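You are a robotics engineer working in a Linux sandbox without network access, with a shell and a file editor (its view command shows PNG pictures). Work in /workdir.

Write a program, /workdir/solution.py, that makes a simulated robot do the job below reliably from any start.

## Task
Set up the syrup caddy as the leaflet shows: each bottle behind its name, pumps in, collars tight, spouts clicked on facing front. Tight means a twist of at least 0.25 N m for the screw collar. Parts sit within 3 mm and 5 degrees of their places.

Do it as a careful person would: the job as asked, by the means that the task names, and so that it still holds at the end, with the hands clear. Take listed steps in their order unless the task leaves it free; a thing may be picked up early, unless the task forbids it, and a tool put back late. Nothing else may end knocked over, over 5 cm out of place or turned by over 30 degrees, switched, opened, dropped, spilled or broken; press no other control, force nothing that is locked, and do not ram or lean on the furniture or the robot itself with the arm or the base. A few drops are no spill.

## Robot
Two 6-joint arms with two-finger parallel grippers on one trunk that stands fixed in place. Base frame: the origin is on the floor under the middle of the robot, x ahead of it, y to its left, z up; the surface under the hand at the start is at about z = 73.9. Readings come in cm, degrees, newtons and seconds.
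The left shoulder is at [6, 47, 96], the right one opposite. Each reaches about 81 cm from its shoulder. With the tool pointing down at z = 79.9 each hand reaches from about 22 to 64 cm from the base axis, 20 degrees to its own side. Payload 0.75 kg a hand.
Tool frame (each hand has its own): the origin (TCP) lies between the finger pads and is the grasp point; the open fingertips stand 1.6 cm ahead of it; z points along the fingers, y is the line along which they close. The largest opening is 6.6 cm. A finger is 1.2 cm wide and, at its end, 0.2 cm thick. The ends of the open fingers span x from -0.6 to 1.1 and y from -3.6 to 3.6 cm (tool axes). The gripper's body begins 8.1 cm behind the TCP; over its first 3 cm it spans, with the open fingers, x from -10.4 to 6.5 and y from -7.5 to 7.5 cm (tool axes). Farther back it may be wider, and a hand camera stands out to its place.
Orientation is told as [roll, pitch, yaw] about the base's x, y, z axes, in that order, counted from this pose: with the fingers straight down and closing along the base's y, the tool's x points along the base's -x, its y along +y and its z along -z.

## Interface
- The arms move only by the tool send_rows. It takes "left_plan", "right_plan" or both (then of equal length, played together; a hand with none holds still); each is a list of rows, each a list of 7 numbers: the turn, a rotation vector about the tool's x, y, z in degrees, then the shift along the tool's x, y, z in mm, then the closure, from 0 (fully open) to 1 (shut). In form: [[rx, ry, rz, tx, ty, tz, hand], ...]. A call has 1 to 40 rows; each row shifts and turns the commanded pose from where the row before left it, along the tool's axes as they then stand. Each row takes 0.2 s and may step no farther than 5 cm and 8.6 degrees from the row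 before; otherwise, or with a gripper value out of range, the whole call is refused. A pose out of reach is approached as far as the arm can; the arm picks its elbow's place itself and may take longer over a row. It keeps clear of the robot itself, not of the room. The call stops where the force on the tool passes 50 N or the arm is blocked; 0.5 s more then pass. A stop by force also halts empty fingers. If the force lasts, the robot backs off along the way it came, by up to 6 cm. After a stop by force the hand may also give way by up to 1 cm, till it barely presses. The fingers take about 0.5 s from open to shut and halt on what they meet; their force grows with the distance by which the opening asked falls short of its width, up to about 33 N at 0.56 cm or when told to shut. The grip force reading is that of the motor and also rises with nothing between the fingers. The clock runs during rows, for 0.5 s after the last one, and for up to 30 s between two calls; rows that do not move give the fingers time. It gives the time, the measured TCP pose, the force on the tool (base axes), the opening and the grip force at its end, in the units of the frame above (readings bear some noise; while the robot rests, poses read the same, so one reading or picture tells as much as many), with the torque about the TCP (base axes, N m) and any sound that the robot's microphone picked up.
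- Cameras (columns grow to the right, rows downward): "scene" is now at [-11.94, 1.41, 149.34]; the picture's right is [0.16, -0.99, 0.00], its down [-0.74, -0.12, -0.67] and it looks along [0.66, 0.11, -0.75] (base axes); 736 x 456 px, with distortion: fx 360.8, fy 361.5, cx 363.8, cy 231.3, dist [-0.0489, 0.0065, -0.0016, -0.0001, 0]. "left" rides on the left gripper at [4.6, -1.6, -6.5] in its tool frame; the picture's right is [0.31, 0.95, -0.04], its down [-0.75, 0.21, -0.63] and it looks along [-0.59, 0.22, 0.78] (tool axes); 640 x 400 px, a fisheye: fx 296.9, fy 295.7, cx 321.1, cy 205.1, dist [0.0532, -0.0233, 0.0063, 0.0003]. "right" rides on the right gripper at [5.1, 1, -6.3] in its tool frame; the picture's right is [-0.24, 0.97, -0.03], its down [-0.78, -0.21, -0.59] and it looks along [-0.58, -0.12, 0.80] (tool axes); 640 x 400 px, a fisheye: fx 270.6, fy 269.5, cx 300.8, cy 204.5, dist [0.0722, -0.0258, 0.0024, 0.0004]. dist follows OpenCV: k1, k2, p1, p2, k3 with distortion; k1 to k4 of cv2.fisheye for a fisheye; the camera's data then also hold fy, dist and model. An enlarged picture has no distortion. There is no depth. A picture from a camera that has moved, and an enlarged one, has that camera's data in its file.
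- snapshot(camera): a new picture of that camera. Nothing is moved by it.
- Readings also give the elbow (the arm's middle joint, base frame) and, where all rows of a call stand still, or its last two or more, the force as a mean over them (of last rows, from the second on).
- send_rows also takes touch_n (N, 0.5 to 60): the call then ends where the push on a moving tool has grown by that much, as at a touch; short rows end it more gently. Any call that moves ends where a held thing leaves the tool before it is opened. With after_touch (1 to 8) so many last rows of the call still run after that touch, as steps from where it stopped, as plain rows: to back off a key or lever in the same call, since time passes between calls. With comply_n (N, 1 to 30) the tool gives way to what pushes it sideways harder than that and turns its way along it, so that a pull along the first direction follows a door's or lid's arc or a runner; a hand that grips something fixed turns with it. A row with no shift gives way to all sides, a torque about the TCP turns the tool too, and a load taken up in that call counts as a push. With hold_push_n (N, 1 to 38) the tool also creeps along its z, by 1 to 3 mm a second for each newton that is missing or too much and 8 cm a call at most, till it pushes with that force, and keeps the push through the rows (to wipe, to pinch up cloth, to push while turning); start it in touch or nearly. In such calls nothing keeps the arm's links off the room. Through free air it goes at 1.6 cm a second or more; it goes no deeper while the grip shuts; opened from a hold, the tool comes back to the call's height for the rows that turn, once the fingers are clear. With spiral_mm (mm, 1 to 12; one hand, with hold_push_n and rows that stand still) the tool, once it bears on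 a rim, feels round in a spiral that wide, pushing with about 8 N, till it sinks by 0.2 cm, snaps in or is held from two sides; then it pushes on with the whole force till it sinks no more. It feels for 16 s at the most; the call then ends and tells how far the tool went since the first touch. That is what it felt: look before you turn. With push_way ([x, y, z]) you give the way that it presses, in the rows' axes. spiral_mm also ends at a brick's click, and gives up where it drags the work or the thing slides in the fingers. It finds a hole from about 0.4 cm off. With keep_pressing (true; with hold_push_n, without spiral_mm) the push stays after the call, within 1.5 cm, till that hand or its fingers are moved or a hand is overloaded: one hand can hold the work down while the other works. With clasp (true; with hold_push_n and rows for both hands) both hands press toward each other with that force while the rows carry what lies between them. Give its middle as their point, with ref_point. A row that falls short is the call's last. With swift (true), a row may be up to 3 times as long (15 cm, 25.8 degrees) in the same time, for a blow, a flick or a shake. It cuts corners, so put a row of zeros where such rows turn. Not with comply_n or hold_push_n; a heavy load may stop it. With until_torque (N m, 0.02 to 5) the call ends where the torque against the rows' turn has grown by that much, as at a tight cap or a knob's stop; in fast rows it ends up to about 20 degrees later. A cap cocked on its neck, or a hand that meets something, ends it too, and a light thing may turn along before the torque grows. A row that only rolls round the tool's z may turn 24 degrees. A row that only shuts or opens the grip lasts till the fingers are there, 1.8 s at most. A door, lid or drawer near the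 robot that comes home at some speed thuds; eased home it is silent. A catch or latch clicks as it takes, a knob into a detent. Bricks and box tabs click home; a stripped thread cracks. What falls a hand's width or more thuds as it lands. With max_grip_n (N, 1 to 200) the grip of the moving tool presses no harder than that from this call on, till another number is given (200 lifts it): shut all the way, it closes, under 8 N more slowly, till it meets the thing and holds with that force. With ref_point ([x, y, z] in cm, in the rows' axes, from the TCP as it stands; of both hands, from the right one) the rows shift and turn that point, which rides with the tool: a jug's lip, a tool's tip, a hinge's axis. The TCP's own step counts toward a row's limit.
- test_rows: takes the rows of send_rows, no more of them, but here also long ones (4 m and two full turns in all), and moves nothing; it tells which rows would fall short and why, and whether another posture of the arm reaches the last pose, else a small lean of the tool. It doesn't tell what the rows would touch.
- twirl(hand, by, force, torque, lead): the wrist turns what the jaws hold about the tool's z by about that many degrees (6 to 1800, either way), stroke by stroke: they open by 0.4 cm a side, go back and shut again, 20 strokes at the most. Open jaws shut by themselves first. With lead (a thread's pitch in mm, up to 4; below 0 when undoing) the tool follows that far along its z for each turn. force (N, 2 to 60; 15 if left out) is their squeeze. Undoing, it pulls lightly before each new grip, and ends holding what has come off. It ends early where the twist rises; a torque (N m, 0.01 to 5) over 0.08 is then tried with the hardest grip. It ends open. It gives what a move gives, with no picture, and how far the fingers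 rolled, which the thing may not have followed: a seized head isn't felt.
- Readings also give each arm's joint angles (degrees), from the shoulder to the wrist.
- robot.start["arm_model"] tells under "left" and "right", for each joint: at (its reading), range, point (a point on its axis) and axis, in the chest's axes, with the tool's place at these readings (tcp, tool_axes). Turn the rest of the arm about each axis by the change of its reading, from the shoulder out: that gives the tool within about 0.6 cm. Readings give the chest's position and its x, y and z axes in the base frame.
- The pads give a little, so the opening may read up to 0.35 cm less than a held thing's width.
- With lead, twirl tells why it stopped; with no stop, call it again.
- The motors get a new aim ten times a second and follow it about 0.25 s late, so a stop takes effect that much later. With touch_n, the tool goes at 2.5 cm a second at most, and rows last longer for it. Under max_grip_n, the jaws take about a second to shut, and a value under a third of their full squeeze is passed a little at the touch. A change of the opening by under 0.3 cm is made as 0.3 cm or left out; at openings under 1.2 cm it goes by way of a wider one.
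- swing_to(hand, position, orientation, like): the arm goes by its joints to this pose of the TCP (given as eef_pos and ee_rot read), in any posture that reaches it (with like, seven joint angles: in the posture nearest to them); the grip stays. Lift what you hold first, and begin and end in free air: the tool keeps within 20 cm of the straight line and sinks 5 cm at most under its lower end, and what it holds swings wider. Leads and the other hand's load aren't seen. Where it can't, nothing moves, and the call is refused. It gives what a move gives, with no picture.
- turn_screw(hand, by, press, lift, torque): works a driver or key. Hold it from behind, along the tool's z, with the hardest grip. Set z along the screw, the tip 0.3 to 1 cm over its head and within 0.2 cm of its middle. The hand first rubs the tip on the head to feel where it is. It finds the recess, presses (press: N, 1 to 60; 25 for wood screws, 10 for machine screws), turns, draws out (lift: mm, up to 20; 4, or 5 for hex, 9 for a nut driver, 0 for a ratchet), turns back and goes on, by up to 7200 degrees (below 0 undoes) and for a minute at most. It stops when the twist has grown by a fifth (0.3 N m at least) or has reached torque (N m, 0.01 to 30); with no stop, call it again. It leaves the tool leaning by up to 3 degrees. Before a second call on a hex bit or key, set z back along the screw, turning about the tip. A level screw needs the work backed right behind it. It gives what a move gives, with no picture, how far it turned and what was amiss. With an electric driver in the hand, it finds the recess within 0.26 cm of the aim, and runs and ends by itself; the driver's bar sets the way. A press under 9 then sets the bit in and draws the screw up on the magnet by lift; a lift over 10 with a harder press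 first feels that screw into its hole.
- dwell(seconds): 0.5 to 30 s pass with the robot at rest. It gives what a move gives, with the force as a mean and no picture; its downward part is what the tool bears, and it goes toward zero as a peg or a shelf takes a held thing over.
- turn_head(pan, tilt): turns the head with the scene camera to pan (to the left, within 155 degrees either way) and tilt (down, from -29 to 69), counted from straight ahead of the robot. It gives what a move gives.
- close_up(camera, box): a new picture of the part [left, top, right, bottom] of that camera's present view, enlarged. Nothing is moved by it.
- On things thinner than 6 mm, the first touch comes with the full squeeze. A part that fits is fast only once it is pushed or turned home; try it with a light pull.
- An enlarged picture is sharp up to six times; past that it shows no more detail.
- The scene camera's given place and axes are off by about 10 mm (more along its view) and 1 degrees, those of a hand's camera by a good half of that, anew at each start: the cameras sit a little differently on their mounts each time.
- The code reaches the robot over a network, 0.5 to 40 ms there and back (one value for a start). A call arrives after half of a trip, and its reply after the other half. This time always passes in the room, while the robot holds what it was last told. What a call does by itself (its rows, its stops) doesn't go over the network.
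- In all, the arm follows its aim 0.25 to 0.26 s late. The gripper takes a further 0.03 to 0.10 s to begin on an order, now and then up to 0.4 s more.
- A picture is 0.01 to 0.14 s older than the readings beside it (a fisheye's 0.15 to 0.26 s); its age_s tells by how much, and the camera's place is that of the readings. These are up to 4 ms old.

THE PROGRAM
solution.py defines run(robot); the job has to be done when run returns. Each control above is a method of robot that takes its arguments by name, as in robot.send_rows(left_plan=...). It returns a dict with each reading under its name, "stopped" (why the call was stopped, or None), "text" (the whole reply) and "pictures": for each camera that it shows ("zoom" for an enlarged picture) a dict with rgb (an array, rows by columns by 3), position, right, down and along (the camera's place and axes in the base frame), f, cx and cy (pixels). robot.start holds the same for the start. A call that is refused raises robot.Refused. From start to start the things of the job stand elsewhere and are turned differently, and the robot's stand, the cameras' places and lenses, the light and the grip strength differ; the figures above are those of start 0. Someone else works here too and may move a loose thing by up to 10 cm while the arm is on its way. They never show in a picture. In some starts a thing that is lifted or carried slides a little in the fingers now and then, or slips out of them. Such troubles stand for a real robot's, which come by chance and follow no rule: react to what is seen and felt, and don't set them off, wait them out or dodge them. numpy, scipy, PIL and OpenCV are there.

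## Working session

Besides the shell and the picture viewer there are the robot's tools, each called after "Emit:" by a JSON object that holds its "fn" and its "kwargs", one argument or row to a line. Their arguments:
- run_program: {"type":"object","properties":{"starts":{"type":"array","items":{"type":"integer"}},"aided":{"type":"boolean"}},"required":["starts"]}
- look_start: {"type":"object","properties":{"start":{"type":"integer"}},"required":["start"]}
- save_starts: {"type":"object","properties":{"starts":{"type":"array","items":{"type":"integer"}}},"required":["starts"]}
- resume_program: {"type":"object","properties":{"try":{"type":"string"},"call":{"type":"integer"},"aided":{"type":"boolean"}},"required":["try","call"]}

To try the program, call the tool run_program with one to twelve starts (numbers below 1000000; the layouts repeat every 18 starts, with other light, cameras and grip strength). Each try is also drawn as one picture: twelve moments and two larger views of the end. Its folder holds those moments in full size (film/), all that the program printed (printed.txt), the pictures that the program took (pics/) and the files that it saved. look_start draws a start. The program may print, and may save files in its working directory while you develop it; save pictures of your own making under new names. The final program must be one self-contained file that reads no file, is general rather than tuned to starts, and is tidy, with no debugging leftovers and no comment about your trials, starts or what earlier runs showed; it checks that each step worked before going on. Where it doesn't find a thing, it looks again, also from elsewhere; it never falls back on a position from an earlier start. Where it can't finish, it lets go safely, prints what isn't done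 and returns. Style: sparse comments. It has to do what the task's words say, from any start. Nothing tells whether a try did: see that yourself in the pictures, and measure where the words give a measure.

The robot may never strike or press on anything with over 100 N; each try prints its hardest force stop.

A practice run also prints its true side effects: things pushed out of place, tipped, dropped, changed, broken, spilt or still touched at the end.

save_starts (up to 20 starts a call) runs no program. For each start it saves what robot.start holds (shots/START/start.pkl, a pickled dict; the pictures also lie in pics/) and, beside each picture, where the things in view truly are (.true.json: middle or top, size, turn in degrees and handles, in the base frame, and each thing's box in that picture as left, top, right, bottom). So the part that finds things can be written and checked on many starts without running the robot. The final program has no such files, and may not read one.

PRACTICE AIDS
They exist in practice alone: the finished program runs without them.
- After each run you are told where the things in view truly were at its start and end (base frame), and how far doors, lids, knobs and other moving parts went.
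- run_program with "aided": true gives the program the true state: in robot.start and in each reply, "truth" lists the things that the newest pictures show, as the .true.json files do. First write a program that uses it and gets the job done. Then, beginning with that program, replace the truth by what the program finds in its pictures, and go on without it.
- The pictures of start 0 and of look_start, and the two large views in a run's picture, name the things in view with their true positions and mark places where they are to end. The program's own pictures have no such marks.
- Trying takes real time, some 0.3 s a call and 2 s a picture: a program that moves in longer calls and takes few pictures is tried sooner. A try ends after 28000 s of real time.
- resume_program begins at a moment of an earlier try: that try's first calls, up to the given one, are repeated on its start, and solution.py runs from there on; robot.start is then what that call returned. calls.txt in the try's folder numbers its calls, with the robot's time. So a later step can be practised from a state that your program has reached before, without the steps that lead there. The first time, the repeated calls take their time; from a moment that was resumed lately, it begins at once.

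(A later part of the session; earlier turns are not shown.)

```bash
cd /workdir && cat src/4* src/5*
```

```text
class Trouble(Exception):
    """A step has not worked."""


def eased(length, speed):
    """The share of a way that is behind after each row, for a gentle start and stop."""
    for n in itertools.count(1):
        k = np.arange(n)
        steps = np.minimum(speed, np.minimum(0.6 * (k + 1) ** 1.5, 0.12 * (n - k) ** 2))
        if steps.sum() >= length:
            return np.cumsum(steps) / steps.sum()


class Chain:
    """The kinematics of one arm, from the model that the robot gives."""

    USED = [0, 1, 3, 4, 5, 6]

    def __init__(self, model, chest):
        self.at, self.limits = np.radians(model["at"])[self.USED], np.radians(model["range"])[self.USED]
        self.points = np.array(model["point"])[self.USED] + chest
        self.axes = unit(np.array(model["axis"])[self.USED])
        u, _, vt = np.linalg.svd(np.array(model["tool_axes"]).T)
        self.home = pose(np.array(model["tcp"]) + chest, u @ vt)
        self.shoulder = self.points[1]

    def frames(self, q):
        T, points, axes = np.eye(4), [], []
        for point, axis, angle in zip(self.points, self.axes, q - self.at):
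            points.append(T[:3, :3] @ point + T[:3, 3])
            axes.append(T[:3, :3] @ axis)
            R = turn(axis * angle)
            T = T @ pose(point - R @ point, R)
        return T @ self.home, np.array(points), np.array(axes)

    def forward(self, q):
        return self.frames(q)[0]

    def jacobian(self, q):
        T, points, axes = self.frames(q)
        return T, np.vstack([np.cross(axes, T[:3, 3] - points).T, axes.T])

    def weight_torques(self, q, load=0.0):
        """A rough reckoning of what the joints bear, in N m."""
        T, points, axes = self.frames(q)
        tip = T[:3, 3]
        masses = [(1, 0.8, (points[1] + 2 * points[2]) / 3), (2, 0.7, (points[2] + points[4]) / 2),
                  (4, 0.75, (points[4] + tip) / 2), (5, 0.1, apply(T, [-8, 0, -10])), (5, load, tip)]
        lever = sum(kg * (at - points) * (np.arange(6) <= last)[:, None] for last, kg, at in masses)
        return 0.0981 * (lever[:, 0] * axes[:, 1] - lever[:, 1] * axes[:, 0])

    def inverse(self, goal, q):
        """The joint angles near q that give the pose, or None."""
        q, scale = np.array(q, float), np.array([1, 1, 1, 20, 20, 20])
        for _ in range(40):
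            T, J = self.jacobian(q)
            miss = np.r_[goal[:3, 3] - T[:3, 3], turn_of(goal[:3, :3] @ T[:3, :3].T)] * scale
            if np.abs(miss).max() < 1e-3:
                return q
            J = J * scale[:, None]
            dq = np.linalg.solve(J.T @ J + 0.05 * np.eye(6), J.T @ miss)
            q += dq * min(1.0, 0.35 / np.abs(dq).max())
        return None

    def ease(self, q):
        """Degrees by which the posture keeps off the joints' ends, a straight elbow and a straight wrist."""
        ends = min((q - self.limits[:, 0]).min(), (self.limits[:, 1] - q).min())
        return min(ends - 6 * DEG, q[2] - 16 * DEG, q[4] - 12 * DEG) / DEG


class Arm:
    """Moves the true tool pose; cal holds joint offsets, the joints' flex and the camera's offset on its mount."""

    SAG = -np.array([0, 0.15, 0.14, 1.2, 0.7, 0]) * DEG
    FRICTION = np.array([0.15, 0.05, 0.4, 0.12, 0.15, 0.15]) * DEG
    LOAD_FRICTION = np.array([0, 0.095, 0, 0, 0, 0]) * DEG
    GIVE = np.array([0.2, 0.21, 0.21, 1.0, 0.41, 7.5]) * DEG
    FLEX = np.array([0, 0, 0, -0.2, -0.5, 0]) * DEG

    def __init__(self, robot, hand):
        self.robot, self.hand = robot, hand
        start = robot.start
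        self.side = 1 if hand == "left" else -1
        self.chain = Chain(start["arm_model"][hand], np.array(start["chest position"]))
        self.cal = np.zeros(18)
        self.closure = self.load = 0.0
        self.parked, self.heard = False, ""
        self.read(start)
        self.aim = self.q.copy()
        self.mount = inv(self.told) @ View(start["pictures"][hand]).T

    def read(self, reply):
        def get(name):
            return reply[self.hand + "_" + name]

        R = Rotation.from_euler("xyz", get("ee_rot"), degrees=True).as_matrix() @ DOWN_TOOL
        self.told = pose(get("eef_pos"), R)
        rough = np.radians(get("joint angles"))[Chain.USED]
        fine = self.chain.inverse(self.told, rough)
        self.q = rough if fine is None or np.abs(fine - rough).max() > DEG else fine
        self.gap, self.force, self.moment = get("finger_gap"), np.array(get("force")), np.array(get("moment"))
        self.heard += str(reply.get("heard") or "")
        return reply

    def bend(self, q, cal=None):
        cal = self.cal if cal is None else cal
        return cal[:6] + (self.FLEX + cal[6:12]) * self.chain.weight_torques(q, self.load)

    @property
    def T(self):
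        return self.chain.forward(self.q + self.bend(self.q))

    def camera(self, q, cal):
        return self.chain.forward(q + self.bend(q, cal)) @ step(cal[12:]) @ self.mount

    def heading(self, point):
        way = point - self.chain.shoulder
        return np.arctan2(way[1], way[0]) / DEG

    def solve(self, T, near=None):
        """The readings at which the tool truly has the pose T, or None."""
        if near is None:
            near = np.array([self.heading(apply(T, -20 * UP)) * DEG * self.chain.axes[0, 2], 0.2, 1.6, 0, 1.1, 0])
            now, _, axes = self.chain.frames(near)
            near[5] = wrap(yaw_of(T[:3, :3] @ now[:3, :3].T)) * DEG * np.sign(axes[5, 2])
        q = self.chain.inverse(T, near)
        if q is None:
            return None
        q = q - self.bend(q - self.bend(q))
        return q if self.chain.ease(q) > 0 else None

    def ease(self, *poses):
        """The least ease of the postures along a row of poses."""
        q, least = None, np.inf
        for T in poses:
            q = self.solve(T, q)
            if q is None:
                return -1.0
            least = min(least, self.chain.ease(q))
        return least

    def lead(self, q, way=0):
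        """How far the aim must lie off q to hold each joint (way 0) or to keep it moving (way 1 or -1)."""
        torque = self.chain.weight_torques(q, self.load)
        return self.SAG * torque + way * (self.FRICTION + self.LOAD_FRICTION * np.abs(torque))

    def swing(self, q):
        """Goes by the joints; afterwards the pose that the robot aims at is known again."""
        self.aim = q + self.lead(q)
        T = self.chain.forward(self.aim)
        angles = Rotation.from_matrix(T[:3, :3] @ DOWN_TOOL).as_euler("xyz", degrees=True)
        try:
            self.read(self.robot.swing_to(hand=self.hand, position=T[:3, 3].tolist(), orientation=angles.tolist(),
                                          like=np.insert(self.aim / DEG, 2, 0).tolist()))
        except self.robot.Refused:
            self.aim = self.q + self.lead(self.q)

    def send(self, aims, rest=0, **options):
        rows, last = [], self.chain.forward(self.aim)
        for aim in aims:
            T = self.chain.forward(aim)
            move = inv(last) @ T
            spin = turn_of(move[:3, :3])
            n = int(max(norm(move[:3, 3]) / 4.8, norm(spin) / DEG / 8.4)) + 1
            rows += [[*spin / n / DEG, *turn(-spin * i / n) @ move[:3, 3] * 10 / n] for i in range(n)]
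            last, self.aim, self.parked = T, aim, False
        rows = [[*map(float, row), float(self.closure)] for row in rows + [[0] * 6] * rest]
        for i in range(0, len(rows), 40):
            reply = self.read(self.robot.send_rows(**{self.hand + "_plan": rows[i:i + 40]}, **options))
            if reply["stopped"] or any("out of reach" in key for key in reply):
                self.swing(self.q)
                raise Trouble(f"the {self.hand} arm was stopped: {reply['stopped'] or 'out of reach'}")

    def follow(self, path, extra=0):
        """Leads each joint by its friction along the path, then takes the lead off so that nothing creeps."""
        aims, turned, way = [], self.q.copy(), np.zeros(6)
        for q in path:
            moves = (np.abs(q - turned) > 0.06 * DEG) | ((q - turned) * way > 0)
            way, turned = np.where(moves, np.sign(q - turned), way), np.where(moves, q, turned)
            aims.append(q + self.lead(q, way) + extra)
        self.send(aims + aims[-1:] + [path[-1] + self.lead(path[-1], 0.4 * way) + extra])

    def effort(self, q, to):
        """The length in cm that a move of the joints counts for; the shoulder lifts slowly at a long reach."""
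        heavy = max(self.chain.weight_torques(q, self.load)[1] - 8, 0)
        return max(0.5 * np.abs(to - q).max(), (0.5 + 0.4 * heavy) * (q - to)[1]) / DEG

    def plan(self, poses, speed):
        """Readings along straight lines through the poses, speed in cm a row."""
        a, path, marks = self.T, [self.q], [0.0]
        for b in poses:
            shift, spin = b[:3, 3] - a[:3, 3], turn_of(b[:3, :3] @ a[:3, :3].T)
            length = max(norm(shift), 0.5 * norm(spin) / DEG, 1e-3)
            n = int(length / 1.3) + 1
            for t in np.arange(1, n + 1) / n:
                q = self.solve(pose(a[:3, 3] + t * shift, turn(t * spin) @ a[:3, :3]), path[-1])
                if q is None:
                    raise Trouble(f"the {self.hand} arm cannot reach {b[:3, 3].round()}")
                marks.append(marks[-1] + max(length / n, self.effort(path[-1], q)))
                path.append(q)
            a = b
        stops = eased(marks[-1], speed) * marks[-1]
        return np.transpose([np.interp(stops, marks, angles) for angles in np.transpose(path)])

    def move(self, *poses, speed=3.8):
        self.follow(self.plan(poses, speed))

    def glide(self, poses, most=0.8):
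        """Goes slowly from pose to pose, making up for the lag of the step before; yields how far it is off each."""
        extra = np.zeros(6)
        for T in poses:
            path = self.plan([T], 0.7)
            self.follow(path, extra)
            extra = np.clip(extra + 0.8 * (path[-1] - self.q), -most * DEG, most * DEG)
            yield (self.T - T)[:3, 3]

    def travel(self, goal):
        """Turns all joints evenly to the goal, through free air."""
        q = self.solve(goal)
        if q is None:
            raise Trouble(f"the {self.hand} arm cannot reach {goal[:3, 3].round()}")
        length = max(norm(goal[:3, 3] - self.T[:3, 3]), 1.1 * self.effort(self.q, q))
        self.follow([self.q + t * (q - self.q) for t in eased(length, 3.8)])
        self.swing(q)

    def settle(self, goal, within, point=(0, 0, 0), tries=5):
        """Works a point of the tool onto its goal, joint by joint, against their friction. Only in free air."""
        extra = np.zeros(6)
        for _ in range(tries):
            T = self.T
            at = apply(T, point)
            miss = np.r_[apply(goal, point) - at, turn_of(goal[:3, :3] @ T[:3, :3].T)]
            scale = 1 / np.array([within, within, 2 * within, *[0.5 * DEG + 0.1 * within] * 3])
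            if norm((miss * scale)[:3]) < 1 and norm((miss * scale)[3:]) < 1:
                return
            J = self.chain.jacobian(self.q)[1]
            J[:3] += np.cross(J[3:].T, at - T[:3, 3]).T
            J, miss = J * scale[:, None], miss * scale

            def use(joints):
                dq = np.zeros(6)
                dq[joints] = np.linalg.lstsq(J[:, joints], miss, rcond=None)[0]
                return norm(J @ dq - miss) ** 2 + norm(J * 0.08 * DEG * (dq != 0)) ** 2, dq

            choices = [list(c) for n in range(1, 7) for c in itertools.combinations(range(6), n)]
            dq = min(map(use, choices), key=lambda c: c[0])[1]
            wanted, way = self.q + dq, np.sign(dq)
            aim = wanted + extra + self.lead(wanted, way)
            self.send([aim - 0.4 * dq, aim, aim, wanted + 0.5 * extra + self.lead(wanted, 0.4 * way)])
            extra = np.clip(extra + 0.5 * (wanted - self.q), -0.4 * DEG, 0.4 * DEG)

    def press(self, q, newtons, point):
        """Bears straight down on a point from the posture q."""
        _, points, axes = self.chain.frames(q)
        aim = q + self.lead(q) - self.GIVE * newtons * np.cross(axes, point - points)[:, 2] / 100
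        self.send([(self.aim + aim) / 2, aim], rest=1)

    def roll(self, degrees, **options):
        """Turns the wrist slowly, the way of a screw going in; tells whether it went all the way."""
        T, _, axes = self.chain.frames(self.q)
        way = np.eye(6)[5] * (axes[5] @ T[:3, 2]) * DEG
        try:
            self.send([self.aim + way * a for a in np.linspace(0, degrees, -(-degrees // 3) + 1)[1:]], **options)
        except Trouble:
            return False
        return True

    def jaws(self, gap):
        self.closure = float(np.clip(1 - gap / 6.6, 0, 1))
        self.send([], rest=1)
class Thing:
    def __init__(self, shape, T):
        self.shape, self.T = shape, T

    @property
    def at(self):
        return self.T[:3, 3]


class Shot:
    """A picture, its camera's true pose, and the poses of the fingers that may hide something in it."""

    def __init__(self, view, T, fingers):
        self.view, self.T, self.fingers = view, T, fingers
        self.back = inv(T)

    def pixel(self, points):
        return self.view.project(apply(self.back, points))

    def colour(self, points):
        return self.view.sample(self.pixel(points))

    def on_level(self, uv, z):
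        rays = self.view.rays(uv) @ self.T[:3, :3].T
        return self.T[:3, 3] + rays * (z - self.T[2, 3]) / rays[..., 2:]


def finger_poses(T, gap):
    return [T @ np.diag([1.0, side, 1, 1]) @ pose([0, gap / 2, 0]) for side in (-1, 1)]


class Eyes:
    """Takes pictures, measures things in them, and works out the errors of the arms and cameras from the caddy."""

    SCENE_SPREAD = np.array([0.8, 0.8, 1.5, 0.015, 0.015, 0.015])
    ARM_SPREAD = np.r_[np.array([0.8, 0.8, 0.6, 2.5, 1.5, 2.5, 0, 0.05, 0.05, 0.5, 0.4, 0]) * DEG,
                       0.03, 0.03, 0.05, 0.005, 0.005, 0.004]
    STANCE_SPREAD = np.array([4, 4, 0.2])

    def __init__(self, robot, arms):
        self.robot, self.arms = robot, arms
        self.scene_error, self.size, self.table = np.zeros(6), 1.0, 73.9
        self.stances, self.sightings = [], []

    def face(self, pan, tilt):
        self.robot.turn_head(pan=pan, tilt=tilt)
        self.whole = View(self.robot.snapshot(camera="scene")["pictures"]["scene"])
        self.lenses = {arm: View(self.robot.start["pictures"][arm.hand]) for arm in self.arms}

    def enlarged(self, camera, lens, T, point, half, aspect):
        P = apply(inv(T), point)
        size = np.array([lens.w, lens.h])
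        extent = half * lens.f[0] / (norm(P) if lens.model == "fisheye" else P[2]) * np.array([1, aspect])
        extent *= min(1.0, (size / 2 / extent).min())
        middle = np.clip(lens.project(P), extent, size - extent)
        corners = [int(v) for v in np.rint(np.r_[middle - extent, middle + extent])]
        return View(self.robot.close_up(camera=camera, box=corners)["pictures"]["zoom"])

    def scene(self, point=None, half=None):
        if point is None:
            view = View(self.robot.snapshot(camera="scene")["pictures"]["scene"])
        else:
            view = self.enlarged("scene", self.whole, self.whole.T @ step(self.scene_error), point, half, 0.62)
        fingers = [F for arm in self.arms if not arm.parked for F in finger_poses(arm.T, arm.gap)]
        return Shot(view, view.T @ step(self.scene_error), fingers)

    def hand(self, arm, point=None, half=None):
        T = arm.camera(arm.q, arm.cal)
        if point is None:
            view = View(self.robot.snapshot(camera=arm.hand)["pictures"][arm.hand])
        else:
            view = self.enlarged(arm.hand, self.lenses[arm], T, point, half, 1.0)
        return Shot(view, T, finger_poses(arm.T, arm.gap))

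    def screens(self, shot, T, things, margin):
        """Those of the things that may stand between the camera and what lies at T."""
        eye = shot.T[:3, 3]
        sight = unit(T[:3, 3] - eye)
        return [(shot.view, t.shape, shot.back @ t.T @ scaled(self.size), 0) for t in things
                if norm(np.cross(t.at - eye, sight)) < np.abs(t.shape.points).max() * 1.5 + margin]

    def measure(self, things, shots, spread, reach=None, screens=(), pivot=None, guesses=None, **options):
        """Fits things as one body, moved about the pivot; the fit's move takes them to where they are seen."""
        lead, size = things[0], scaled(self.size)
        pivot = pose(apply(lead.T @ size, lead.shape.core)) if pivot is None else pivot
        leaps = [np.eye(4)] if guesses is None else [T @ inv(lead.T) for T in guesses]
        hiding = [(s.view, FINGER, s.back @ F, 0) for s in shots for F in s.fingers]
        for s in shots:
            hiding += self.screens(s, pivot, [t for t in screens if t not in things], np.abs(lead.shape.points).max())

        def moved(leap, x):
            about = pose(apply(leap, pivot[:3, 3]), pivot[:3, :3])
            return about @ step(x) @ inv(about) @ leap

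        def sights(leap, x):
            move = moved(leap, x)
            return [(s.view, t.shape, s.back @ move @ t.T @ size, 1) for s in shots for t in things] + hiding

        trials = [functools.partial(sights, leap) for leap in leaps]
        fit = search(trials, spread, reach, **options) if reach else Fit(trials[0], spread)
        fit.move = moved(leaps[fit.guess], fit.x)
        fit.T = fit.move @ lead.T
        return fit

    def find_fingers(self, arm, views):
        """Sets the camera's place on the hand by the outlines of the open fingers."""
        def sights(mount, x):
            return [(view, FINGER, F, 1) for view, gap in views for F in finger_poses(inv(mount @ step(x)), gap)]

        mounts = [arm.mount @ pose(UP * z) for z in (0, -1.4, 1.4)]
        fit = search([functools.partial(sights, mount) for mount in mounts], [0.4, 0.4, 0.8, 0.007, 0.007, 0.007],
                     {0: 1.3, 1: 1.3, 2: 0.7}, keep=4)
        if fit.score < 0.5:
            raise Trouble(f"the {arm.hand} camera does not show its fingers")
        arm.mount = mounts[fit.guess] @ step(fit.x)

    def note(self, shot, fit, arm=None):
        """Keeps where the caddy, in its latest stance, lay in a picture."""
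        seen = shot.back @ fit.T
        seen[:3, 3] /= self.size
        floor = np.diag([0.03, 0.03, 0.03, 0.002, 0.002, 0.002]) ** 2
        trust = np.linalg.cholesky(np.linalg.inv(fit.doubt + floor)).T
        self.sightings.append((len(self.stances) - 1, arm, arm.q if arm else shot.view.T, inv(seen), trust))

    def calibrate(self):
        """Gives the caddy's latest pose."""
        spread = np.r_[0.7, 0.04, self.SCENE_SPREAD, self.ARM_SPREAD, self.ARM_SPREAD,
                       np.tile(self.STANCE_SPREAD, len(self.stances))]

        def unpack(z):
            x = z * spread
            stances = [pose([*T[:2, 3] + d[:2], 73.9 + x[0]], about_z(yaw_of(T) + d[2] / DEG))
                       for T, d in zip(self.stances, x[44:].reshape(-1, 3))]
            return 1.01 + x[1], x[2:8], dict(zip(self.arms, (x[8:26], x[26:44]))), stances

        @functools.lru_cache(maxsize=200)
        def camera(i, errors):
            _, arm, reading, _, _ = self.sightings[i]
            return inv(arm.camera(reading, np.array(errors)) if arm else reading @ step(errors))

        def misses(z):
            size, scene_error, cals, stances = unpack(z)
            out = [z]
            for i, (stance, arm, _, seen, trust) in enumerate(self.sightings):
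                M = camera(i, tuple(cals[arm] if arm else scene_error)) @ stances[stance]
                M[:3, 3] /= size
                M = seen @ M
                miss = trust @ np.r_[M[:3, 3], cv2.Rodrigues(M[:3, :3])[0].ravel()]
                out.append(miss / (1 + miss @ miss / 16) ** 0.3)
            return np.concatenate(out)

        z = least_squares(misses, np.zeros(len(spread)), method="lm", ftol=1e-4).x
        self.size, self.scene_error, cals, stances = unpack(z)
        self.table = stances[-1][2, 3]
        for arm in self.arms:
            arm.cal = cals[arm]
        return stances[-1]
```

```bash
cd /workdir && cat src/6* src/7*
```

```text
@functools.lru_cache(maxsize=None)
def hand_points(gap):
    """Points that fill the gripper, in the tool's frame, and the room that each of them should have."""
    layers = [(1.6, -0.1, 0.9, 0, 0.25), (0.8, -0.4, 1.0, 0.1, 0.6), (0, -0.7, 1.2, 0.15, 0.9),
              (-1.1, -1.1, 1.4, 0.25, 1.4), (-2.3, -2.1, 1.8, 0.4, 3.3), (-4, -2.1, 1.9, 0.5, 3.5), (-6, -2.8, 1.9, 0.7, 3.5)]
    finger = np.vstack([lattice([x0, gap / 2 + y0, z], [x1, gap / 2 + y1, z], 1.2) for z, x0, x1, y0, y1 in layers])
    points = np.vstack([finger, finger * [1, -1, 1], lattice([-2.5, -7.5, -11], [2, 7.5, -8.1], 2.3),
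                        lattice([4, -3, -9], [6.7, 3, -5.2], 2), lattice([-10.8, -2.6, -12], [-4.5, 2.6, -8.1], 2.2),
                        hoops((4.5, -14), (4.5, -18), (5, -23))])
    return points, np.clip(0.3 + 0.18 * (1.6 - points[:, 2]), 0.3, 1.8)


class World:
    """Knows where the things on the table are, and finds them in the scene camera's pictures."""

    def __init__(self, eyes):
        self.eyes, self.things = eyes, []
        self.caddy = self.stand = None

    def core(self, thing):
        return apply(thing.T, thing.shape.core * self.eyes.size)

    def toned(self, shot, colour, tone):
        """Where a colour, judged against the table's, is black (DARK), white (LIGHT), table or wood (TINT), or no table."""
        pixels = shot.view.smooth[::6, ::6].reshape(-1, 3)
        table = np.median(pixels[np.argsort(pixels[:, 0] - pixels[:, 2])[:len(pixels) // 4]], 0)
        red, green, blue = np.moveaxis((colour + 5) / (table + 5), -1, 0)
        warmth = np.log(red / blue)
        if tone == DARK:
            return (red < 0.9) & (blue < 0.6) & (red - blue < 0.3)
        if tone == LIGHT:
            return (red > 1.25) & (green > 0.9) & (warmth > 0.15) & (warmth < 0.85)
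        if tone == TINT:
            return (warmth < 0.2) | (warmth > 0.85)
        return (warmth > 0.18) | (green > 1.3 * blue)

    def distances(self, points, but=()):
        """How far each point lies from the nearest thing or the table."""
        size = self.eyes.size
        least = points[:, 2] - self.eyes.table
        for thing in self.things:
            local = apply(inv(thing.T), points) / size
            near = np.abs(local).max(1) < np.abs(thing.shape.points).max() + 4
            if thing not in but and near.any():
                found = [solid.distance(local[near]) * size for solid in thing.shape.solids]
                least[near] = np.min(found + [least[near]], 0)
        return least

    def free_table(self):
        """A function that tells how far points lie inside the bare table, with the caddy thought away."""
        shot, table = self.eyes.scene(), self.eyes.table
        cells = lattice([20, -50, table], [70, 50, table], 0.5)
        local = inv(self.caddy.T @ scaled(self.eyes.size))
        bare = ~self.toned(shot, shot.colour(cells), ANY)
        bare |= hidden(CADDY.solids, apply(local, shot.T[:3, 3]), apply(local, cells), 0.8)
        bare = cv2.medianBlur(bare.reshape(101, 201).astype(np.uint8), 3)
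        depth = 0.5 * (cv2.distanceTransform(bare, cv2.DIST_L2, 5) - cv2.distanceTransform(1 - bare, cv2.DIST_L2, 5))
        return lambda points: depth[tuple(np.rint(np.clip((points[:, :2] - [20, -50]) * 2, 0, [100, 200])).astype(int).T)]

    def floor(self, shape, at):
        """The height of what a thing would rest on at this place."""
        size = self.eyes.size
        if self.stand and np.abs(apply(inv(self.stand.T), at)[:2] / [10, 11]).max() < size:
            return self.stand.at[2] + TRAY_FLOOR * size
        return self.eyes.table + (0.4 if shape is BOTTLE else 0)

    def laid(self, shape, R, shot, uv):
        """The pose of a thing that rests with these axes and whose core shows at uv."""
        size = self.eyes.size
        core = R @ shape.core * size
        if shape is PUMP and R[2, 2] > 0.9:
            level = self.stand.at[2] + RACK_TOP * size + core[2]
        else:
            height = core[2] - (shape.points @ R[2]).min() * size
            level = self.floor(shape, shot.on_level(uv, self.eyes.table + height)) + height
        return pose(shot.on_level(uv, level) - core, R)

    def patches(self, shot, shape):
        """The middles of patches of the shape's tone that no known thing accounts for."""
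        view, size, eye = shot.view, self.eyes.size, shot.T[:3, 3]
        mask = cv2.medianBlur(self.toned(shot, view.smooth, shape.tone).astype(np.uint8), 5) * view.usable
        depth = cv2.distanceTransform(mask, cv2.DIST_L2, 5)
        per_cm = view.f[0] / apply(shot.back, shot.on_level(np.array([view.w, view.h]) / 2, self.eyes.table))[2]
        found = []
        while depth.max() > per_cm * {ANY: 2, DARK: 0.45, LIGHT: 0.3}[shape.tone]:
            v, u = np.unravel_index(depth.argmax(), depth.shape)
            radius, at = depth[v, u] / per_cm, shot.on_level(np.array([u, v]), self.eyes.table + 1.3)
            cv2.circle(depth, (int(u), int(v)), int(per_cm * max(1.3 * radius, shape.reach)), 0, -1)
            backs = [(t, inv(t.T @ scaled(size))) for t in self.things if t is not self.stand]
            known = any(hidden(t.shape.solids, apply(B, eye), apply(B, [at]), 0.1)[0] for t, B in backs)
            if not known and 19 < at[0] < 88 and abs(at[1]) < 62 and (shape.tone == ANY or radius < 3):
                found.append(np.array([u, v], float))
        return found

    def identify(self, shape, rests, shot, uv, blur):
        """The best fit of the shape, in one of the ways to rest, to what shows at uv."""
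        high, lean = (0.4, 0.12) if isinstance(shape, Part) else (4, 0.02)
        spread, fits = [shape.reach, shape.reach, high, lean, lean, 0.15], []
        for rest in rests:
            guesses = [self.laid(shape, R, shot, uv) for R in rest]
            fits.append(self.eyes.measure([Thing(shape, guesses[0])], [shot], spread,
                                          {0: 1.2 * shape.reach, 1: 1.2 * shape.reach, 5: 0.11},
                                          self.things, guesses=guesses, blur=blur, keep=2))
        return max(fits, key=lambda fit: fit.worth)

    def scan(self, shape, count, rests, wide, closer):
        """Takes in up to count new things of a shape that a picture shows; closer gives a picture of a point."""
        fits = [self.identify(shape, rests, wide, uv, 2 + 0.3 * shape.reach) for uv in self.patches(wide, shape)]
        found = []
        for fit in sorted((f for f in fits if f.score > shape.sure and f.seen > 0.45), key=lambda f: -f.worth):
            thing = Thing(shape, fit.T)
            core = self.core(thing)
            taken = any(norm(self.core(t) - core) < 2.2 for t in self.things if t is not self.stand)
            ground = self.toned(wide, wide.colour(core + hoops((2.8, 0), (3.4, 0))), TINT)
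            printed = shape.tone == DARK and core[0] > 55 and ground.mean() < 0.45
            if len(found) < count and not taken and not printed and self.confirm(thing, closer(core)):
                self.things.append(thing)
                found.append(thing)
        return found

    def confirm(self, thing, shot):
        """A black part has to fit better than the other kind, in every way that these rest."""
        shape, uv = thing.shape, shot.pixel(self.core(thing))
        if shape.tone == DARK:
            fits = {kind: self.identify(kind, [kind.upright] + kind.fallen, shot, uv, 4) for kind in (COLLAR, SPOUT)}
        else:
            fits = {shape: self.identify(shape, [[thing.T[:3, :3]]], shot, uv, 4)}
        thing.T = fits[shape].T
        return fits[shape].score >= max(shape.sure, *(fit.score for fit in fits.values()))

    def hunt(self, shape, count, near):
        """Looks over the table, first near the given y, for more things of a shape."""
        eyes, found = self.eyes, []
        closer = functools.partial(eyes.scene, half=16 if isinstance(shape, Part) else 24)
        for x, y in itertools.product((56, 38), sorted((-32, -2, 28), key=lambda y: abs(y - near))):
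            if len(found) < count:
                wide = eyes.scene(np.array([x, y, eyes.table]), 37)
                for rests in ([shape.upright], shape.fallen):
                    if rests and len(found) < count:
                        found += self.scan(shape, count - len(found), rests, wide, closer)
        return found

    def refresh(self, things):
        """Measures things anew and forgets those that are no longer there."""
        shots = []
        for thing in things:
            corners = apply(thing.T, thing.shape.points * self.eyes.size)
            shot = next((s for s in shots if s.view.sees(s.pixel(corners)).all()), None)
            if shot is None:
                close = [t.at for t in things if norm(t.at - thing.at) < 22]
                shot = self.eyes.scene((np.mean(close, 0) + corners.mean(0)) / 2 + 2 * UP, 23)
                shots.append(shot)
            fit = self.eyes.measure([thing], [shot], [1, 1, 0.05, 0.02, 0.02, 0.1], {0: 0.8, 1: 0.8}, self.things, keep=1)
            if fit.score > thing.shape.sure + 0.05 and fit.seen > 0.4:
                thing.T = fit.T
            elif fit.seen > 0.4:
                self.things.remove(thing)

    def syrup_colour(self, bottle):
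        shot = self.eyes.scene(bottle.at, 16)
        T = bottle.T @ scaled(self.eyes.size)
        eye = apply(inv(T), shot.T[:3, 3])
        R = max(map(about_z, BOTTLE.turns), key=lambda R: eye @ R[:, 0])
        patch = np.vstack([lattice([2.5, -1.8, 1.5], [2.5, 1.8, 4.2], 0.5), lattice([2.5, -1.8, 7.8], [2.5, 1.8, 8.8], 0.3)])
        return np.median(shot.colour(apply(T, patch @ R.T)), 0)

    def name_colours(self):
        shot, T = self.eyes.scene(self.caddy.at, 19), self.caddy.T @ scaled(self.eyes.size)
        plate = lattice([-3.15, -2.4, 1.9], [-3.15, 2.4, 3.9], 0.15)
        return [np.median(shot.colour(apply(T, plate + [0, k * POCKET_PITCH, 0])), 0) for k in (-1, 0, 1)]
def slant_of(T):
    return 180 - lean_of(T)


@functools.lru_cache(maxsize=None)
def holds(shape, size):
    """The tool's poses, in a part's frame, in which the fingers meet nothing but the place to be gripped."""
    proud = shape.points[np.hypot(*shape.points[:, :2].T) > shape.width / 2 + 0.25] * size
    slants = [0, 180] + [s * a for s in (1, -1) for a in (12, 25, 35, 45, 52, 60, 72, 90, 128, 140, 155)]
    found = []
    for slant, yaw in itertools.product(slants, range(0, 360, 10 if shape is SPOUT else 15)):
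        R = tool(yaw, slant)
        hold = pose(shape.core * size - R @ shape.pad, R)
        fingers = finger_poses(hold, shape.width * size) + finger_poses(hold, shape.opening)
        if all((FINGER.solids[0].distance(apply(inv(F), proud)) > 0.1).all() for F in fingers):
            found.append(hold)
    return found


class Planner:
    """Chooses grips and ways that the arms can reach and that leave room round the hand."""

    def __init__(self, world):
        self.world, self.eyes = world, world.eyes

    def room(self, T, gap, but):
        points, wanted = hand_points(gap)
        return (self.world.distances(apply(T, points), but) / wanted).min()

    def comfort(self, arm, T, gap, rise, but):
        """1 where the hand has all the room and reach it needs at T and above it, 0 or less where it has none."""
        room = min(self.room(T, gap, but), self.room(back(T, 2.5), gap, but), self.room(back(T, 5), gap, but), 1.0)
        return room if room <= 0 else min(room, arm.ease(back(T, 5), T, up(T, rise)) / 12)

    def strain(self, arm, T):
        twist = wrap(yaw_of(T[:3, :3] @ DOWN_TOOL) - arm.heading(T[:3, 3]))
        return (twist / 300) ** 2 + 0.3 * abs(T[2, 1]) + 0.2 * max(T[2, 0], 0)

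    def lift(self, part):
        """How far a part is raised before it is carried."""
        long = part.shape is PUMP or (part.shape is BOTTLE and lean_of(part.T) > 20)
        return 11.3 * self.eyes.size if long else 3.0

    def choose(self, arms, part, ends, but=()):
        """The best (worth, arm, hold, end pose) to take a part with; ends(hold) lists end poses with their costs."""
        shape, options = part.shape, []
        for rank, arm in enumerate(arms):
            for i, hold in enumerate(holds(shape, round(self.eyes.size, 2))):
                if slant_of(part.T @ hold) < 50:
                    cost = self.strain(arm, part.T @ hold) + 0.3 * rank
                    options += [(cost + extra + self.strain(arm, end @ hold), arm, i, hold, end) for end, extra in ends(hold)]
        best, taking = (-np.inf, None, None, None), {}
        for cost, arm, i, hold, end in sorted(options, key=lambda option: option[0]):
            if 1 - cost <= best[0]:
                break
            if (arm, i) not in taking:
                taking[arm, i] = self.comfort(arm, part.T @ hold, shape.opening, self.lift(part), [part])
            if taking[arm, i] > 0.25 and taking[arm, i] - cost > best[0] + 0.02:
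                comfort = min(taking[arm, i], self.comfort(arm, end @ hold, shape.opening, shape.rise + 2.2, [part, *but]))
                if comfort > 0.25 and comfort - cost > best[0]:
                    best = comfort - cost, arm, hold, end
        return best

    def spots(self, part):
        """Free places on the table: to the right, in the middle and to the left."""
        depth, found = self.world.free_table(), []
        wanted = 11 if part.shape is PUMP else 8
        for wish in ([33, -33], [45, -4], [35, 22]):
            cells = lattice([wish[0] - 6, wish[1] - 8, self.eyes.table + 30], [wish[0] + 8, wish[1] + 8, self.eyes.table + 30], 2)
            caddy = np.linalg.norm(cells[:, None, :2] - apply(self.world.caddy.T, CADDY.points)[:, :2], axis=2).min(1)
            room = np.minimum(np.minimum(depth(cells) + 2, caddy), wanted)
            best = (room - 0.05 * np.linalg.norm(cells[:, :2] - wish, axis=1)).argmax()
            if room[best] > 0.7 * wanted:
                found.append(cells[best, :2])
        return found

    def rests(self, part, worker, rest, spots):
        """Ends for choose that leave a part on the table, near enough to the given rest to settle into it."""
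        shape, size = part.shape, self.eyes.size

        def ends(hold):
            if slant_of(rest[0] @ hold[:3, :3]) > 54:
                return []
            found = []
            for R, spot in itertools.product(rest, spots):
                along = R @ hold[:3, 2]
                short = max(np.arccos(np.clip(-along[2], -1, 1)) - 39 * DEG, 0)
                R = turn(unit(np.cross(UP, along)) * short) @ R
                bulk = shape.points @ R.T * size
                end = pose([*spot - bulk[:, :2].mean(0), self.eyes.table - bulk[:, 2].min()], R)
                away = unit(spot - worker.chain.shoulder[:2])
                found.append((end, short + norm(spot - worker.chain.shoulder[:2]) / 150 + 0.3 * (1 + away @ R[:2, 2])))
            return found

        return ends

    def regrip(self, arms, part):
        """How to lay a part down so that it is nearer to upright, or better to reach."""
        shape, spots, yaws = part.shape, self.spots(part), range(0, 360, 30)
        sides = {BOTTLE: [], PUMP: [resting(84, 0, yaws)], COLLAR: [resting(0, roll, yaws) for roll in (-90, 90)],
                 SPOUT: [resting(12, roll, yaws) for roll in (-90, 90)]}[shape]
        stages = [[] if shape is PUMP else [resting(0, 0, yaws)], sides, [[about_z(yaw) @ part.T[:3, :3] for yaw in yaws]]]
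        for stage in stages:
            plans = [self.choose(arms, part, self.rests(part, arms[0], rest, spots)) for rest in stage]
            if any(plan[1] for plan in plans):
                return max(plans, key=lambda plan: plan[0])
        raise Trouble(f"no hand can take the {shape.name} where it lies")

    def route(self, arm, part, end):
        """The tool's poses on a short, low and clear way to end, with the part in the hand."""
        start, last = arm.T, arm.solve(end)
        if last is None:
            raise Trouble(f"the {arm.hand} arm cannot reach the place of the {part.shape.name}")
        bulk = apply(inv(start) @ part.T, part.shape.points * self.eyes.size)
        asides = [np.zeros(3)] + [about_z(yaw)[:, 0] * 9 for yaw in range(90, 271, 30)]
        ways = []
        for rise, aside, side in itertools.product((0, 4, 8, 12, 17), asides, (1, -1, 0)):
            raised = start[:3, 3] + UP * rise
            over = np.r_[end[:2, 3], max(raised[2], end[2, 3])]
            corners = np.array([start[:3, 3], raised, raised + aside, over + 9 * side * self.world.caddy.T[:3, 0], over, end[:3, 3]])
            reach = np.linalg.norm((corners - arm.chain.shoulder)[:, :2], axis=1)
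            stretch = max(reach.max() - max(reach[0], reach[-1], 57), 0)
            ways.append((np.linalg.norm(np.diff(corners, axis=0), axis=1).sum() + rise + 6 * stretch, corners))
        best = np.inf, None
        for cost, corners in sorted(ways, key=lambda way: way[0]):
            if cost >= best[0]:
                break
            points = np.vstack([corners[:1]] + [np.linspace(a, b, int(norm(b - a) / 2.5) + 2)[1:]
                                                for a, b in zip(corners, corners[1:]) if norm(b - a) > 0.01])
            gone = np.cumsum(np.linalg.norm(np.diff(points, axis=0) * [1, 1, 0.2], axis=1))
            poses = []
            for point, share in zip(points[1:], gone / gone[-1]):
                T = pose(point, arm.chain.forward(arm.q + arm.bend(arm.q) + share * (last - arm.q))[:3, :3])
                wanted = min(0.4 + 0.35 * min(norm(point - points[0]), norm(point - points[-1])), 2.2)
                room = min(self.world.distances(apply(T, bulk), [part]).min() / wanted, self.room(T, part.shape.width, [part]))
                cost += 60 * max(1 - room, 0) ** 2
                poses.append(T)
                if cost >= best[0]:
                    break
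            if cost < best[0] and arm.ease(*poses) > 1:
                best = cost, poses[:-1] + [end]
        if best[1] is None:
            raise Trouble(f"there is no way to carry the {part.shape.name}")
        return best[1]

    def drag(self):
        """The caddy's poses on its way over bare table to where both hands reach it well."""
        depth, caddy = self.world.free_table(), self.world.caddy
        foot, now = CADDY.points * self.eyes.size, np.r_[caddy.at[:2], yaw_of(caddy.T)]

        def stance(state):
            return pose([*state[:2], self.eyes.table], about_z(state[2]))

        def cost(way):
            states = np.vstack([np.linspace(now, way[0], 10), np.linspace(*way, 6)])
            rubs = sum(max(2 - depth(apply(stance(state), foot)).min(), 0) ** 2 for state in states)
            return rubs + 0.2 * (norm((way[0] - now)[:2]) + norm((way[1] - way[0])[:2])) + norm(way[1][:2] - WORK_PLACE)

        pull = np.clip(now[0] - 39, 1, 14)
        ways = [(now + [-pull, pull * np.tan(veer * DEG), -share * now[2]], np.r_[WORK_PLACE + shift, 0])
                for veer in range(-45, 46, 5) for share in (0, 0.5, 1) for shift in ([0, 0], [0, -4], [-3, 0], [0, 3])]
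        corners = np.array([now, *min(ways, key=cost)])
        marks = np.r_[0, np.cumsum(np.linalg.norm(np.diff(corners, axis=0) * [1, 1, 0.2], axis=1))]
        stops = np.r_[np.arange(0.6, 4, 0.6), 4.6, np.arange(6, marks[-1] + 5, 2.5)]
        return [stance(state) for state in np.transpose([np.interp(stops, marks, values) for values in corners.T])]
```

```bash
cd /workdir && head -300 src/80*
```

```text
WORK_PLACE = np.array([31.0, -7.0])
ORDER = [BOTTLE, PUMP, COLLAR, SPOUT]
TWIST = 0.42
RUN_UP = 1.8


class Job:
    def __init__(self, robot):
        self.robot = robot
        self.left, self.right = self.arms = Arm(robot, "left"), Arm(robot, "right")
        self.eyes = Eyes(robot, self.arms)
        self.world = World(self.eyes)
        self.planner = Planner(self.world)
        self.stacks = [[], [], []]
        self.tight, self.clicked, self.facing = set(), set(), set()
        self.syrups = self.held = None

    # Moving about

    def hover(self, arm, T):
        """A pose above T from which the hand passes over everything."""
        tops = [apply(t.T, t.shape.points * self.eyes.size)[:, 2].max() for t in self.world.things]
        T = up(T, max(max(tops + [self.eyes.table + 16]) + 4.5 - T[2, 3], 0))
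        inward = -about_z(arm.heading(T[:3, 3]))[:, 0]
        return next((H for H in (shifted(T, inward * d) for d in range(0, 16, 2)) if arm.ease(H) > 6), T)

    def rise(self, arm):
        high = self.hover(arm, arm.T)
        if high[2, 3] > arm.T[2, 3] + 0.5:
            arm.move(high)

    def go_over(self, arm, T):
        self.rise(arm)
        arm.travel(self.hover(arm, T))

    def park(self, arm):
        if not arm.parked:
            self.rise(arm)
            arm.closure = 0.0
            arm.travel(pose([27, 53 * arm.side, 105], tool(0)))
            arm.parked = True

    def let_go(self, arm, gap):
        arm.load, self.held = 0.0, None
        arm.follow([arm.q])
        arm.jaws(gap)
        arm.move(back(arm.T, 4.5), speed=2)

    def persist(self, action, *args, tries=8):
        """Tries a step again, with the hands cleared, till it has worked."""
        for left in reversed(range(tries)):
            try:
                return action(*args)
            except (Trouble, self.robot.Refused) as trouble:
                print(f"{action.__name__}: {trouble}")
                self.clear_hands()
                if not left:
                    raise Trouble(trouble)

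    def clear_hands(self):
        """Puts back what is held and takes both hands away."""
        for arm in self.arms:
            try:
                if self.held and self.held.arm is arm and arm.gap > 0.6:
                    arm.move(up(arm.T, self.held.part.shape.rise), speed=1.5)
                    self.set_down(self.held.origin)
            except Trouble:
                self.feel_down(arm)
            for _ in range(3):
                try:
                    if arm.closure == 1:
                        self.let_go(arm, min(arm.gap + 1.6, 6.6))
                    self.park(arm)
                except Trouble:
                    arm.swing(arm.q - np.array([0, 8, 0, 0, 0, 0]) * DEG)

    def feel_down(self, arm):
        if arm.gap > 0.6:
            row = [0, 0, 0, *map(float, -10 * arm.T[2, :3]), 1]
            arm.read(self.robot.send_rows(**{arm.hand + "_plan": [row] * 30}, touch_n=10))
            arm.swing(arm.q)

    # The caddy

    def find(self, shape, near):
        found = self.world.hunt(shape, 1, near)
        if not found:
            raise Trouble(f"the {shape.name} is not to be seen")
        return found[0]

    def open_eyes(self):
        for arm in self.arms:
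            self.park(arm)
        self.eyes.face(-3, 50)
        for arm in self.arms:
            views = [(self.eyes.lenses[arm], self.robot.start[arm.hand + "_finger_gap"])]
            arm.jaws(4.6)
            views.append((self.eyes.hand(arm).view, arm.gap))
            arm.closure = 0.0
            self.eyes.find_fingers(arm, views)

    def new_stance(self):
        """Finds the caddy in the scene and adds that sighting to the calibration."""
        eyes, world = self.eyes, self.world
        for _ in range(2):
            world.caddy = caddy = world.caddy or self.find(CADDY, 0)
            shot = eyes.scene(caddy.at + 2 * UP, 19)
            fit = eyes.measure([caddy], [shot], [3, 3, 3, 0.03, 0.03, 0.1], {0: 5, 1: 9, 5: 0.2}, blur=4)
            if fit.score > 0.6 and fit.seen > 0.9:
                eyes.stances.append(fit.T)
                eyes.note(shot, fit)
                caddy.T = eyes.calibrate()
                return
            world.things.remove(caddy)
            world.caddy = None
        raise Trouble("the caddy is not to be seen")

    def sight_caddy(self, arm, views):
        """Calibrates an arm by looking at the caddy from several postures."""
        eyes, caddy, before = self.eyes, self.world.caddy, list(self.eyes.sightings)
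        for yaw, tilt, along in views:
            R = tool(arm.heading(caddy.at) - arm.side * yaw, tilt)
            T = pose(apply(caddy.T, [0, along * arm.side, 3]) - R @ [2.2, 0, 14], R)
            T = next((H for H in (back(T, d) for d in (0, 3, 6)) if self.planner.room(H, 6.6, []) > 1.5), back(T, 9))
            if arm.ease(T) > 3:
                if arm.parked:
                    arm.travel(self.hover(arm, T))
                arm.travel(T)
                shot = eyes.hand(arm)
                fit = eyes.measure([caddy], [shot], [2, 2, 1, 0.05, 0.05, 0.07], {0: 4, 1: 4, 2: 1.8, 5: 0.12})
                if fit.score > 0.5:
                    eyes.note(shot, fit, arm)
                    caddy.T = eyes.calibrate()
        self.park(arm)
        if len(eyes.sightings) < len(before) + len(views) // 2 or self.caddy_shift()[1] > 0.5:
            eyes.sightings = before
            self.new_stance()
            raise Trouble(f"the {arm.hand} camera did not see the caddy stand still")

    def caddy_shift(self):
        """The move that takes the caddy and its load to where they are seen, and how far it takes a corner."""
        caddy, things = self.world.caddy, self.world.things
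        shot = self.eyes.scene(caddy.at + 6 * UP, 24)
        for far, yaws in ((1.5, [0]), (11, range(-60, 61, 12))):
            fit = self.eyes.measure([caddy] + [s[0] for s in self.stacks if s], [shot], [3, 3, 0, 0, 0, 0.2], {0: far, 1: far, 5: 0.1},
                                    things, guesses=[caddy.T @ pose(R=about_z(yaw)) for yaw in yaws], blur=4)
            if fit.score > 0.5:
                corners = apply(caddy.T, CADDY.points)
                return fit.move, np.linalg.norm(apply(fit.move, corners) - corners, axis=1).max()
        return np.eye(4), np.inf

    def follow_caddy(self):
        move, length = self.caddy_shift()
        if length > 0.3:
            for thing in [self.world.caddy] + sum(self.stacks, []):
                thing.T = move @ thing.T

    def caddy_in_reach(self):
        T = self.world.caddy.T
        far = [norm((self.seat(BOTTLE, k)[:3, 3] - arm.chain.shoulder)[:2]) for k, arm in ((0, self.left), (2, self.right))]
        return far[0] < 69 and far[1] < 55.7 and abs(yaw_of(T)) < 20 and T[0, 3] > 25

    def fetch_caddy(self):
        """Draws the caddy, by the walls between two pockets, to where the hands can work from straight above."""
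        eyes, arm = self.eyes, self.right

        def hold(tilt):
            rim = np.array([-2.5, -POCKET_PITCH / 2, POCKET_RIM]) * eyes.size
            return pose(rim, tool(0, tilt)) @ pose([-1.5, 0, 1.4])

        self.new_stance()
        self.take_stock(STAND, PUMP, BOTTLE)
        if self.caddy_in_reach():
            return
        self.sight_caddy(arm, [(10, 30, 3), (-25, 35, 0), (-40, 40, 0)])
        caddy, way = self.world.caddy, self.planner.drag()
        tilt = next((t for t in range(12, 45, 4) if arm.ease(caddy.T @ hold(t), up(caddy.T @ hold(t), 6)) > 8), 45)
        arm.closure = 0.25
        arm.travel(self.hover(arm, caddy.T @ hold(tilt)))
        arm.move(up(caddy.T @ hold(tilt), 6))
        fit = eyes.measure([caddy], [eyes.hand(arm)], [1, 1, 0.3, 0.01, 0.01, 0.05], {0: 1.5, 1: 1.5})
        if fit.score < 0.45:
            raise Trouble("the caddy is not where it was seen")
        if any(norm(miss) > 0.7 for miss in arm.glide(up(fit.T @ hold(tilt), z) for z in (3, 1.5, 0))):
            raise Trouble("something is in the way of the fingers at the caddy")
        arm.jaws(0)
        if not 1.8 < arm.gap / eyes.size < 3.4:
            raise Trouble("the fingers missed the caddy")
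        tilts = np.interp(np.linspace(0, 1, len(way)), [0.5, 0.87], [tilt, 0])
        for t, miss in zip(tilts, arm.glide([T @ hold(t) for T, t in zip(way, tilts)], most=5)):
            now = arm.T @ inv(hold(t))
            caddy.T = pose([*now[:2, 3], eyes.table], about_z(yaw_of(now)))
            if norm(miss) > 2.5:
                break
        self.let_go(arm, 5.0)
        self.park(arm)
        self.new_stance()
        if not self.caddy_in_reach():
            raise Trouble("the caddy has not come within reach")

    def calibrate_arms(self):
        self.persist(self.sight_caddy, self.left, [(10, 30, 3), (50, 30, 0), (-40, 35, 2), (0, 38, -5), (85, 20, 6), (30, 5, 8)])
        self.persist(self.sight_caddy, self.right, [(-10, 30, 0), (-55, 0, -3), (-90, 25, 2), (-130, 0, 2), (40, 25, 0), (20, 0, 0)])
        self.world.things, self.world.stand = [self.world.caddy], None

    # Loose parts

    def loose(self, shape):
        return [t for t in self.world.things if t.shape is shape and not any(t in stack for stack in self.stacks)]

    def missing(self, shape):
        return (1 if shape is STAND else 3) - sum(t.shape is shape for t in self.world.things)

    def take_stock(self, *shapes):
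        """Looks whether the loose things of these shapes are still there, and looks for those that are not."""
        world = self.world
        world.refresh([t for shape in shapes for t in self.loose(shape)])
        for shape in shapes:
            if shape is STAND and self.missing(STAND):
                world.stand = None
                world.stand = self.find(STAND, -30)
            elif self.missing(shape):
                world.hunt(shape, self.missing(shape), 20 if shape is BOTTLE else -20)

    def search_by_hand(self, shape):
        """Looks with the hands' cameras at the places that are hidden from the head."""
        eyes, caddy = self.eyes, self.world.caddy
        places = [(self.right, apply(caddy.T, [x, y, 0])) for x, y in ((11, -7), (11, 7), (22, -22), (-9, -20), (-9, 0))]
        for arm, place in places + [(self.left, apply(caddy.T, [x, 27, 0])) for x in (22, -5)]:
            poses = [self.hover(arm, pose(place - R @ [-9, 0, 20], R))
                     for R in (tool(arm.heading(place) + yaw, tilt) for tilt in (-20, 0, 15) for yaw in (0, 40))]
            T = next((T for T in poses if arm.ease(T) > 5), None)
            if T is not None and not self.loose(shape):
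                self.park(self.left if arm is self.right else self.right)
                arm.travel(T)
                self.world.scan(shape, 1, [shape.upright] + shape.fallen, eyes.hand(arm, place, 16),
                                functools.partial(eyes.hand, arm, half=12))
        self.clear_hands()

    def read_names(self):
        """Pairs each name plate with the bottle of its colour: green, red and dark brown."""
        def ranked(colours):
            green = max(range(3), key=lambda i: colours[i][1] / (colours[i][0] + 10))
            return [green] + sorted(set(range(3)) - {green}, key=lambda i: colours[i][0] - colours[i][1])

        self.take_stock(STAND, *ORDER)
        if self.missing(BOTTLE):
            raise Trouble("not all bottles are to be seen")
        syrups = [self.world.syrup_colour(bottle) for bottle in self.loose(BOTTLE)]
        self.syrups = {k: syrups[i] for k, i in zip(ranked(self.world.name_colours()), ranked(syrups))}

    def pocket_for(self, part):
        """The pocket that waits for this part."""
        waiting = [k for k in (2, 1, 0) if len(self.stacks[k]) == ORDER.index(part.shape)]
        if part.shape is not BOTTLE:
            return waiting[0]
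        colour = self.world.syrup_colour(part)
        return min(waiting, key=lambda k: np.std(np.log((colour + 15) / (self.syrups[k] + 15))))

    def seat(self, shape, k):
        """Where a part belongs, with its x toward the caddy's front."""
        caddy, size = self.world.caddy, self.eyes.size
        T = caddy.T @ pose(np.array([0, (k - 1) * POCKET_PITCH, POCKET_FLOOR + shape.seat]) * size, about_z(180))
        under = self.stacks[k][:ORDER.index(shape)]
        if under:
            T[:2, 3] = self.world.core(under[-1])[:2]
        return T

    # Taking and placing

    def take(self, arm, part, hold):
        eyes, world, shape = self.eyes, self.world, part.shape
        near = part.T @ hold @ pose([-1, 0, -5])
        arm.closure = 0.0 if self.planner.room(near, 6.6, [part]) > 1 else 1 - shape.opening / 6.6
        arm.travel(self.hover(arm, near))
        arm.move(near)
        shot = eyes.hand(arm, world.core(part), 4 + 0.4 * np.abs(shape.points).max())
        lean = 0.01 if lean_of(part.T) < 8 else 0.04
        fit = eyes.measure([part], [shot], [0.5, 0.5, 0.2, lean, lean, 0.05], {0: 1, 1: 1, 2: 0.6}, world.things, blur=4)
        if fit.score < shape.sure - 0.08:
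            world.things.remove(part)
            raise Trouble(f"the {shape.name} is not where it was seen")
        part.T, goal = fit.T, fit.T @ hold
        arm.closure = 1 - shape.opening / 6.6
        arm.move(back(goal, 3), speed=1.5)
        for miss in arm.glide([back(goal, 2), back(goal, 1), goal]):
            if norm(miss) > 0.7:
                arm.move(back(goal, 4))
                raise Trouble(f"something is in the way of the fingers at the {shape.name}")
        arm.settle(goal, 0.14, tries=3)
        arm.jaws(0)
        if abs(arm.gap - shape.width * eyes.size) > 0.3:
            raise Trouble(f"the fingers missed the {shape.name}")
        self.held, arm.load = Held(arm, part), shape.weight
        arm.move(up(arm.T, self.planner.lift(part)), speed=1.2)
        self.see_held()

    def see_held(self, below=0.0):
        """Measures how the part lies in the fingers; the picture also shows what is that far below it."""
        arm, part, eyes = self.held.arm, self.held.part, self.eyes
```

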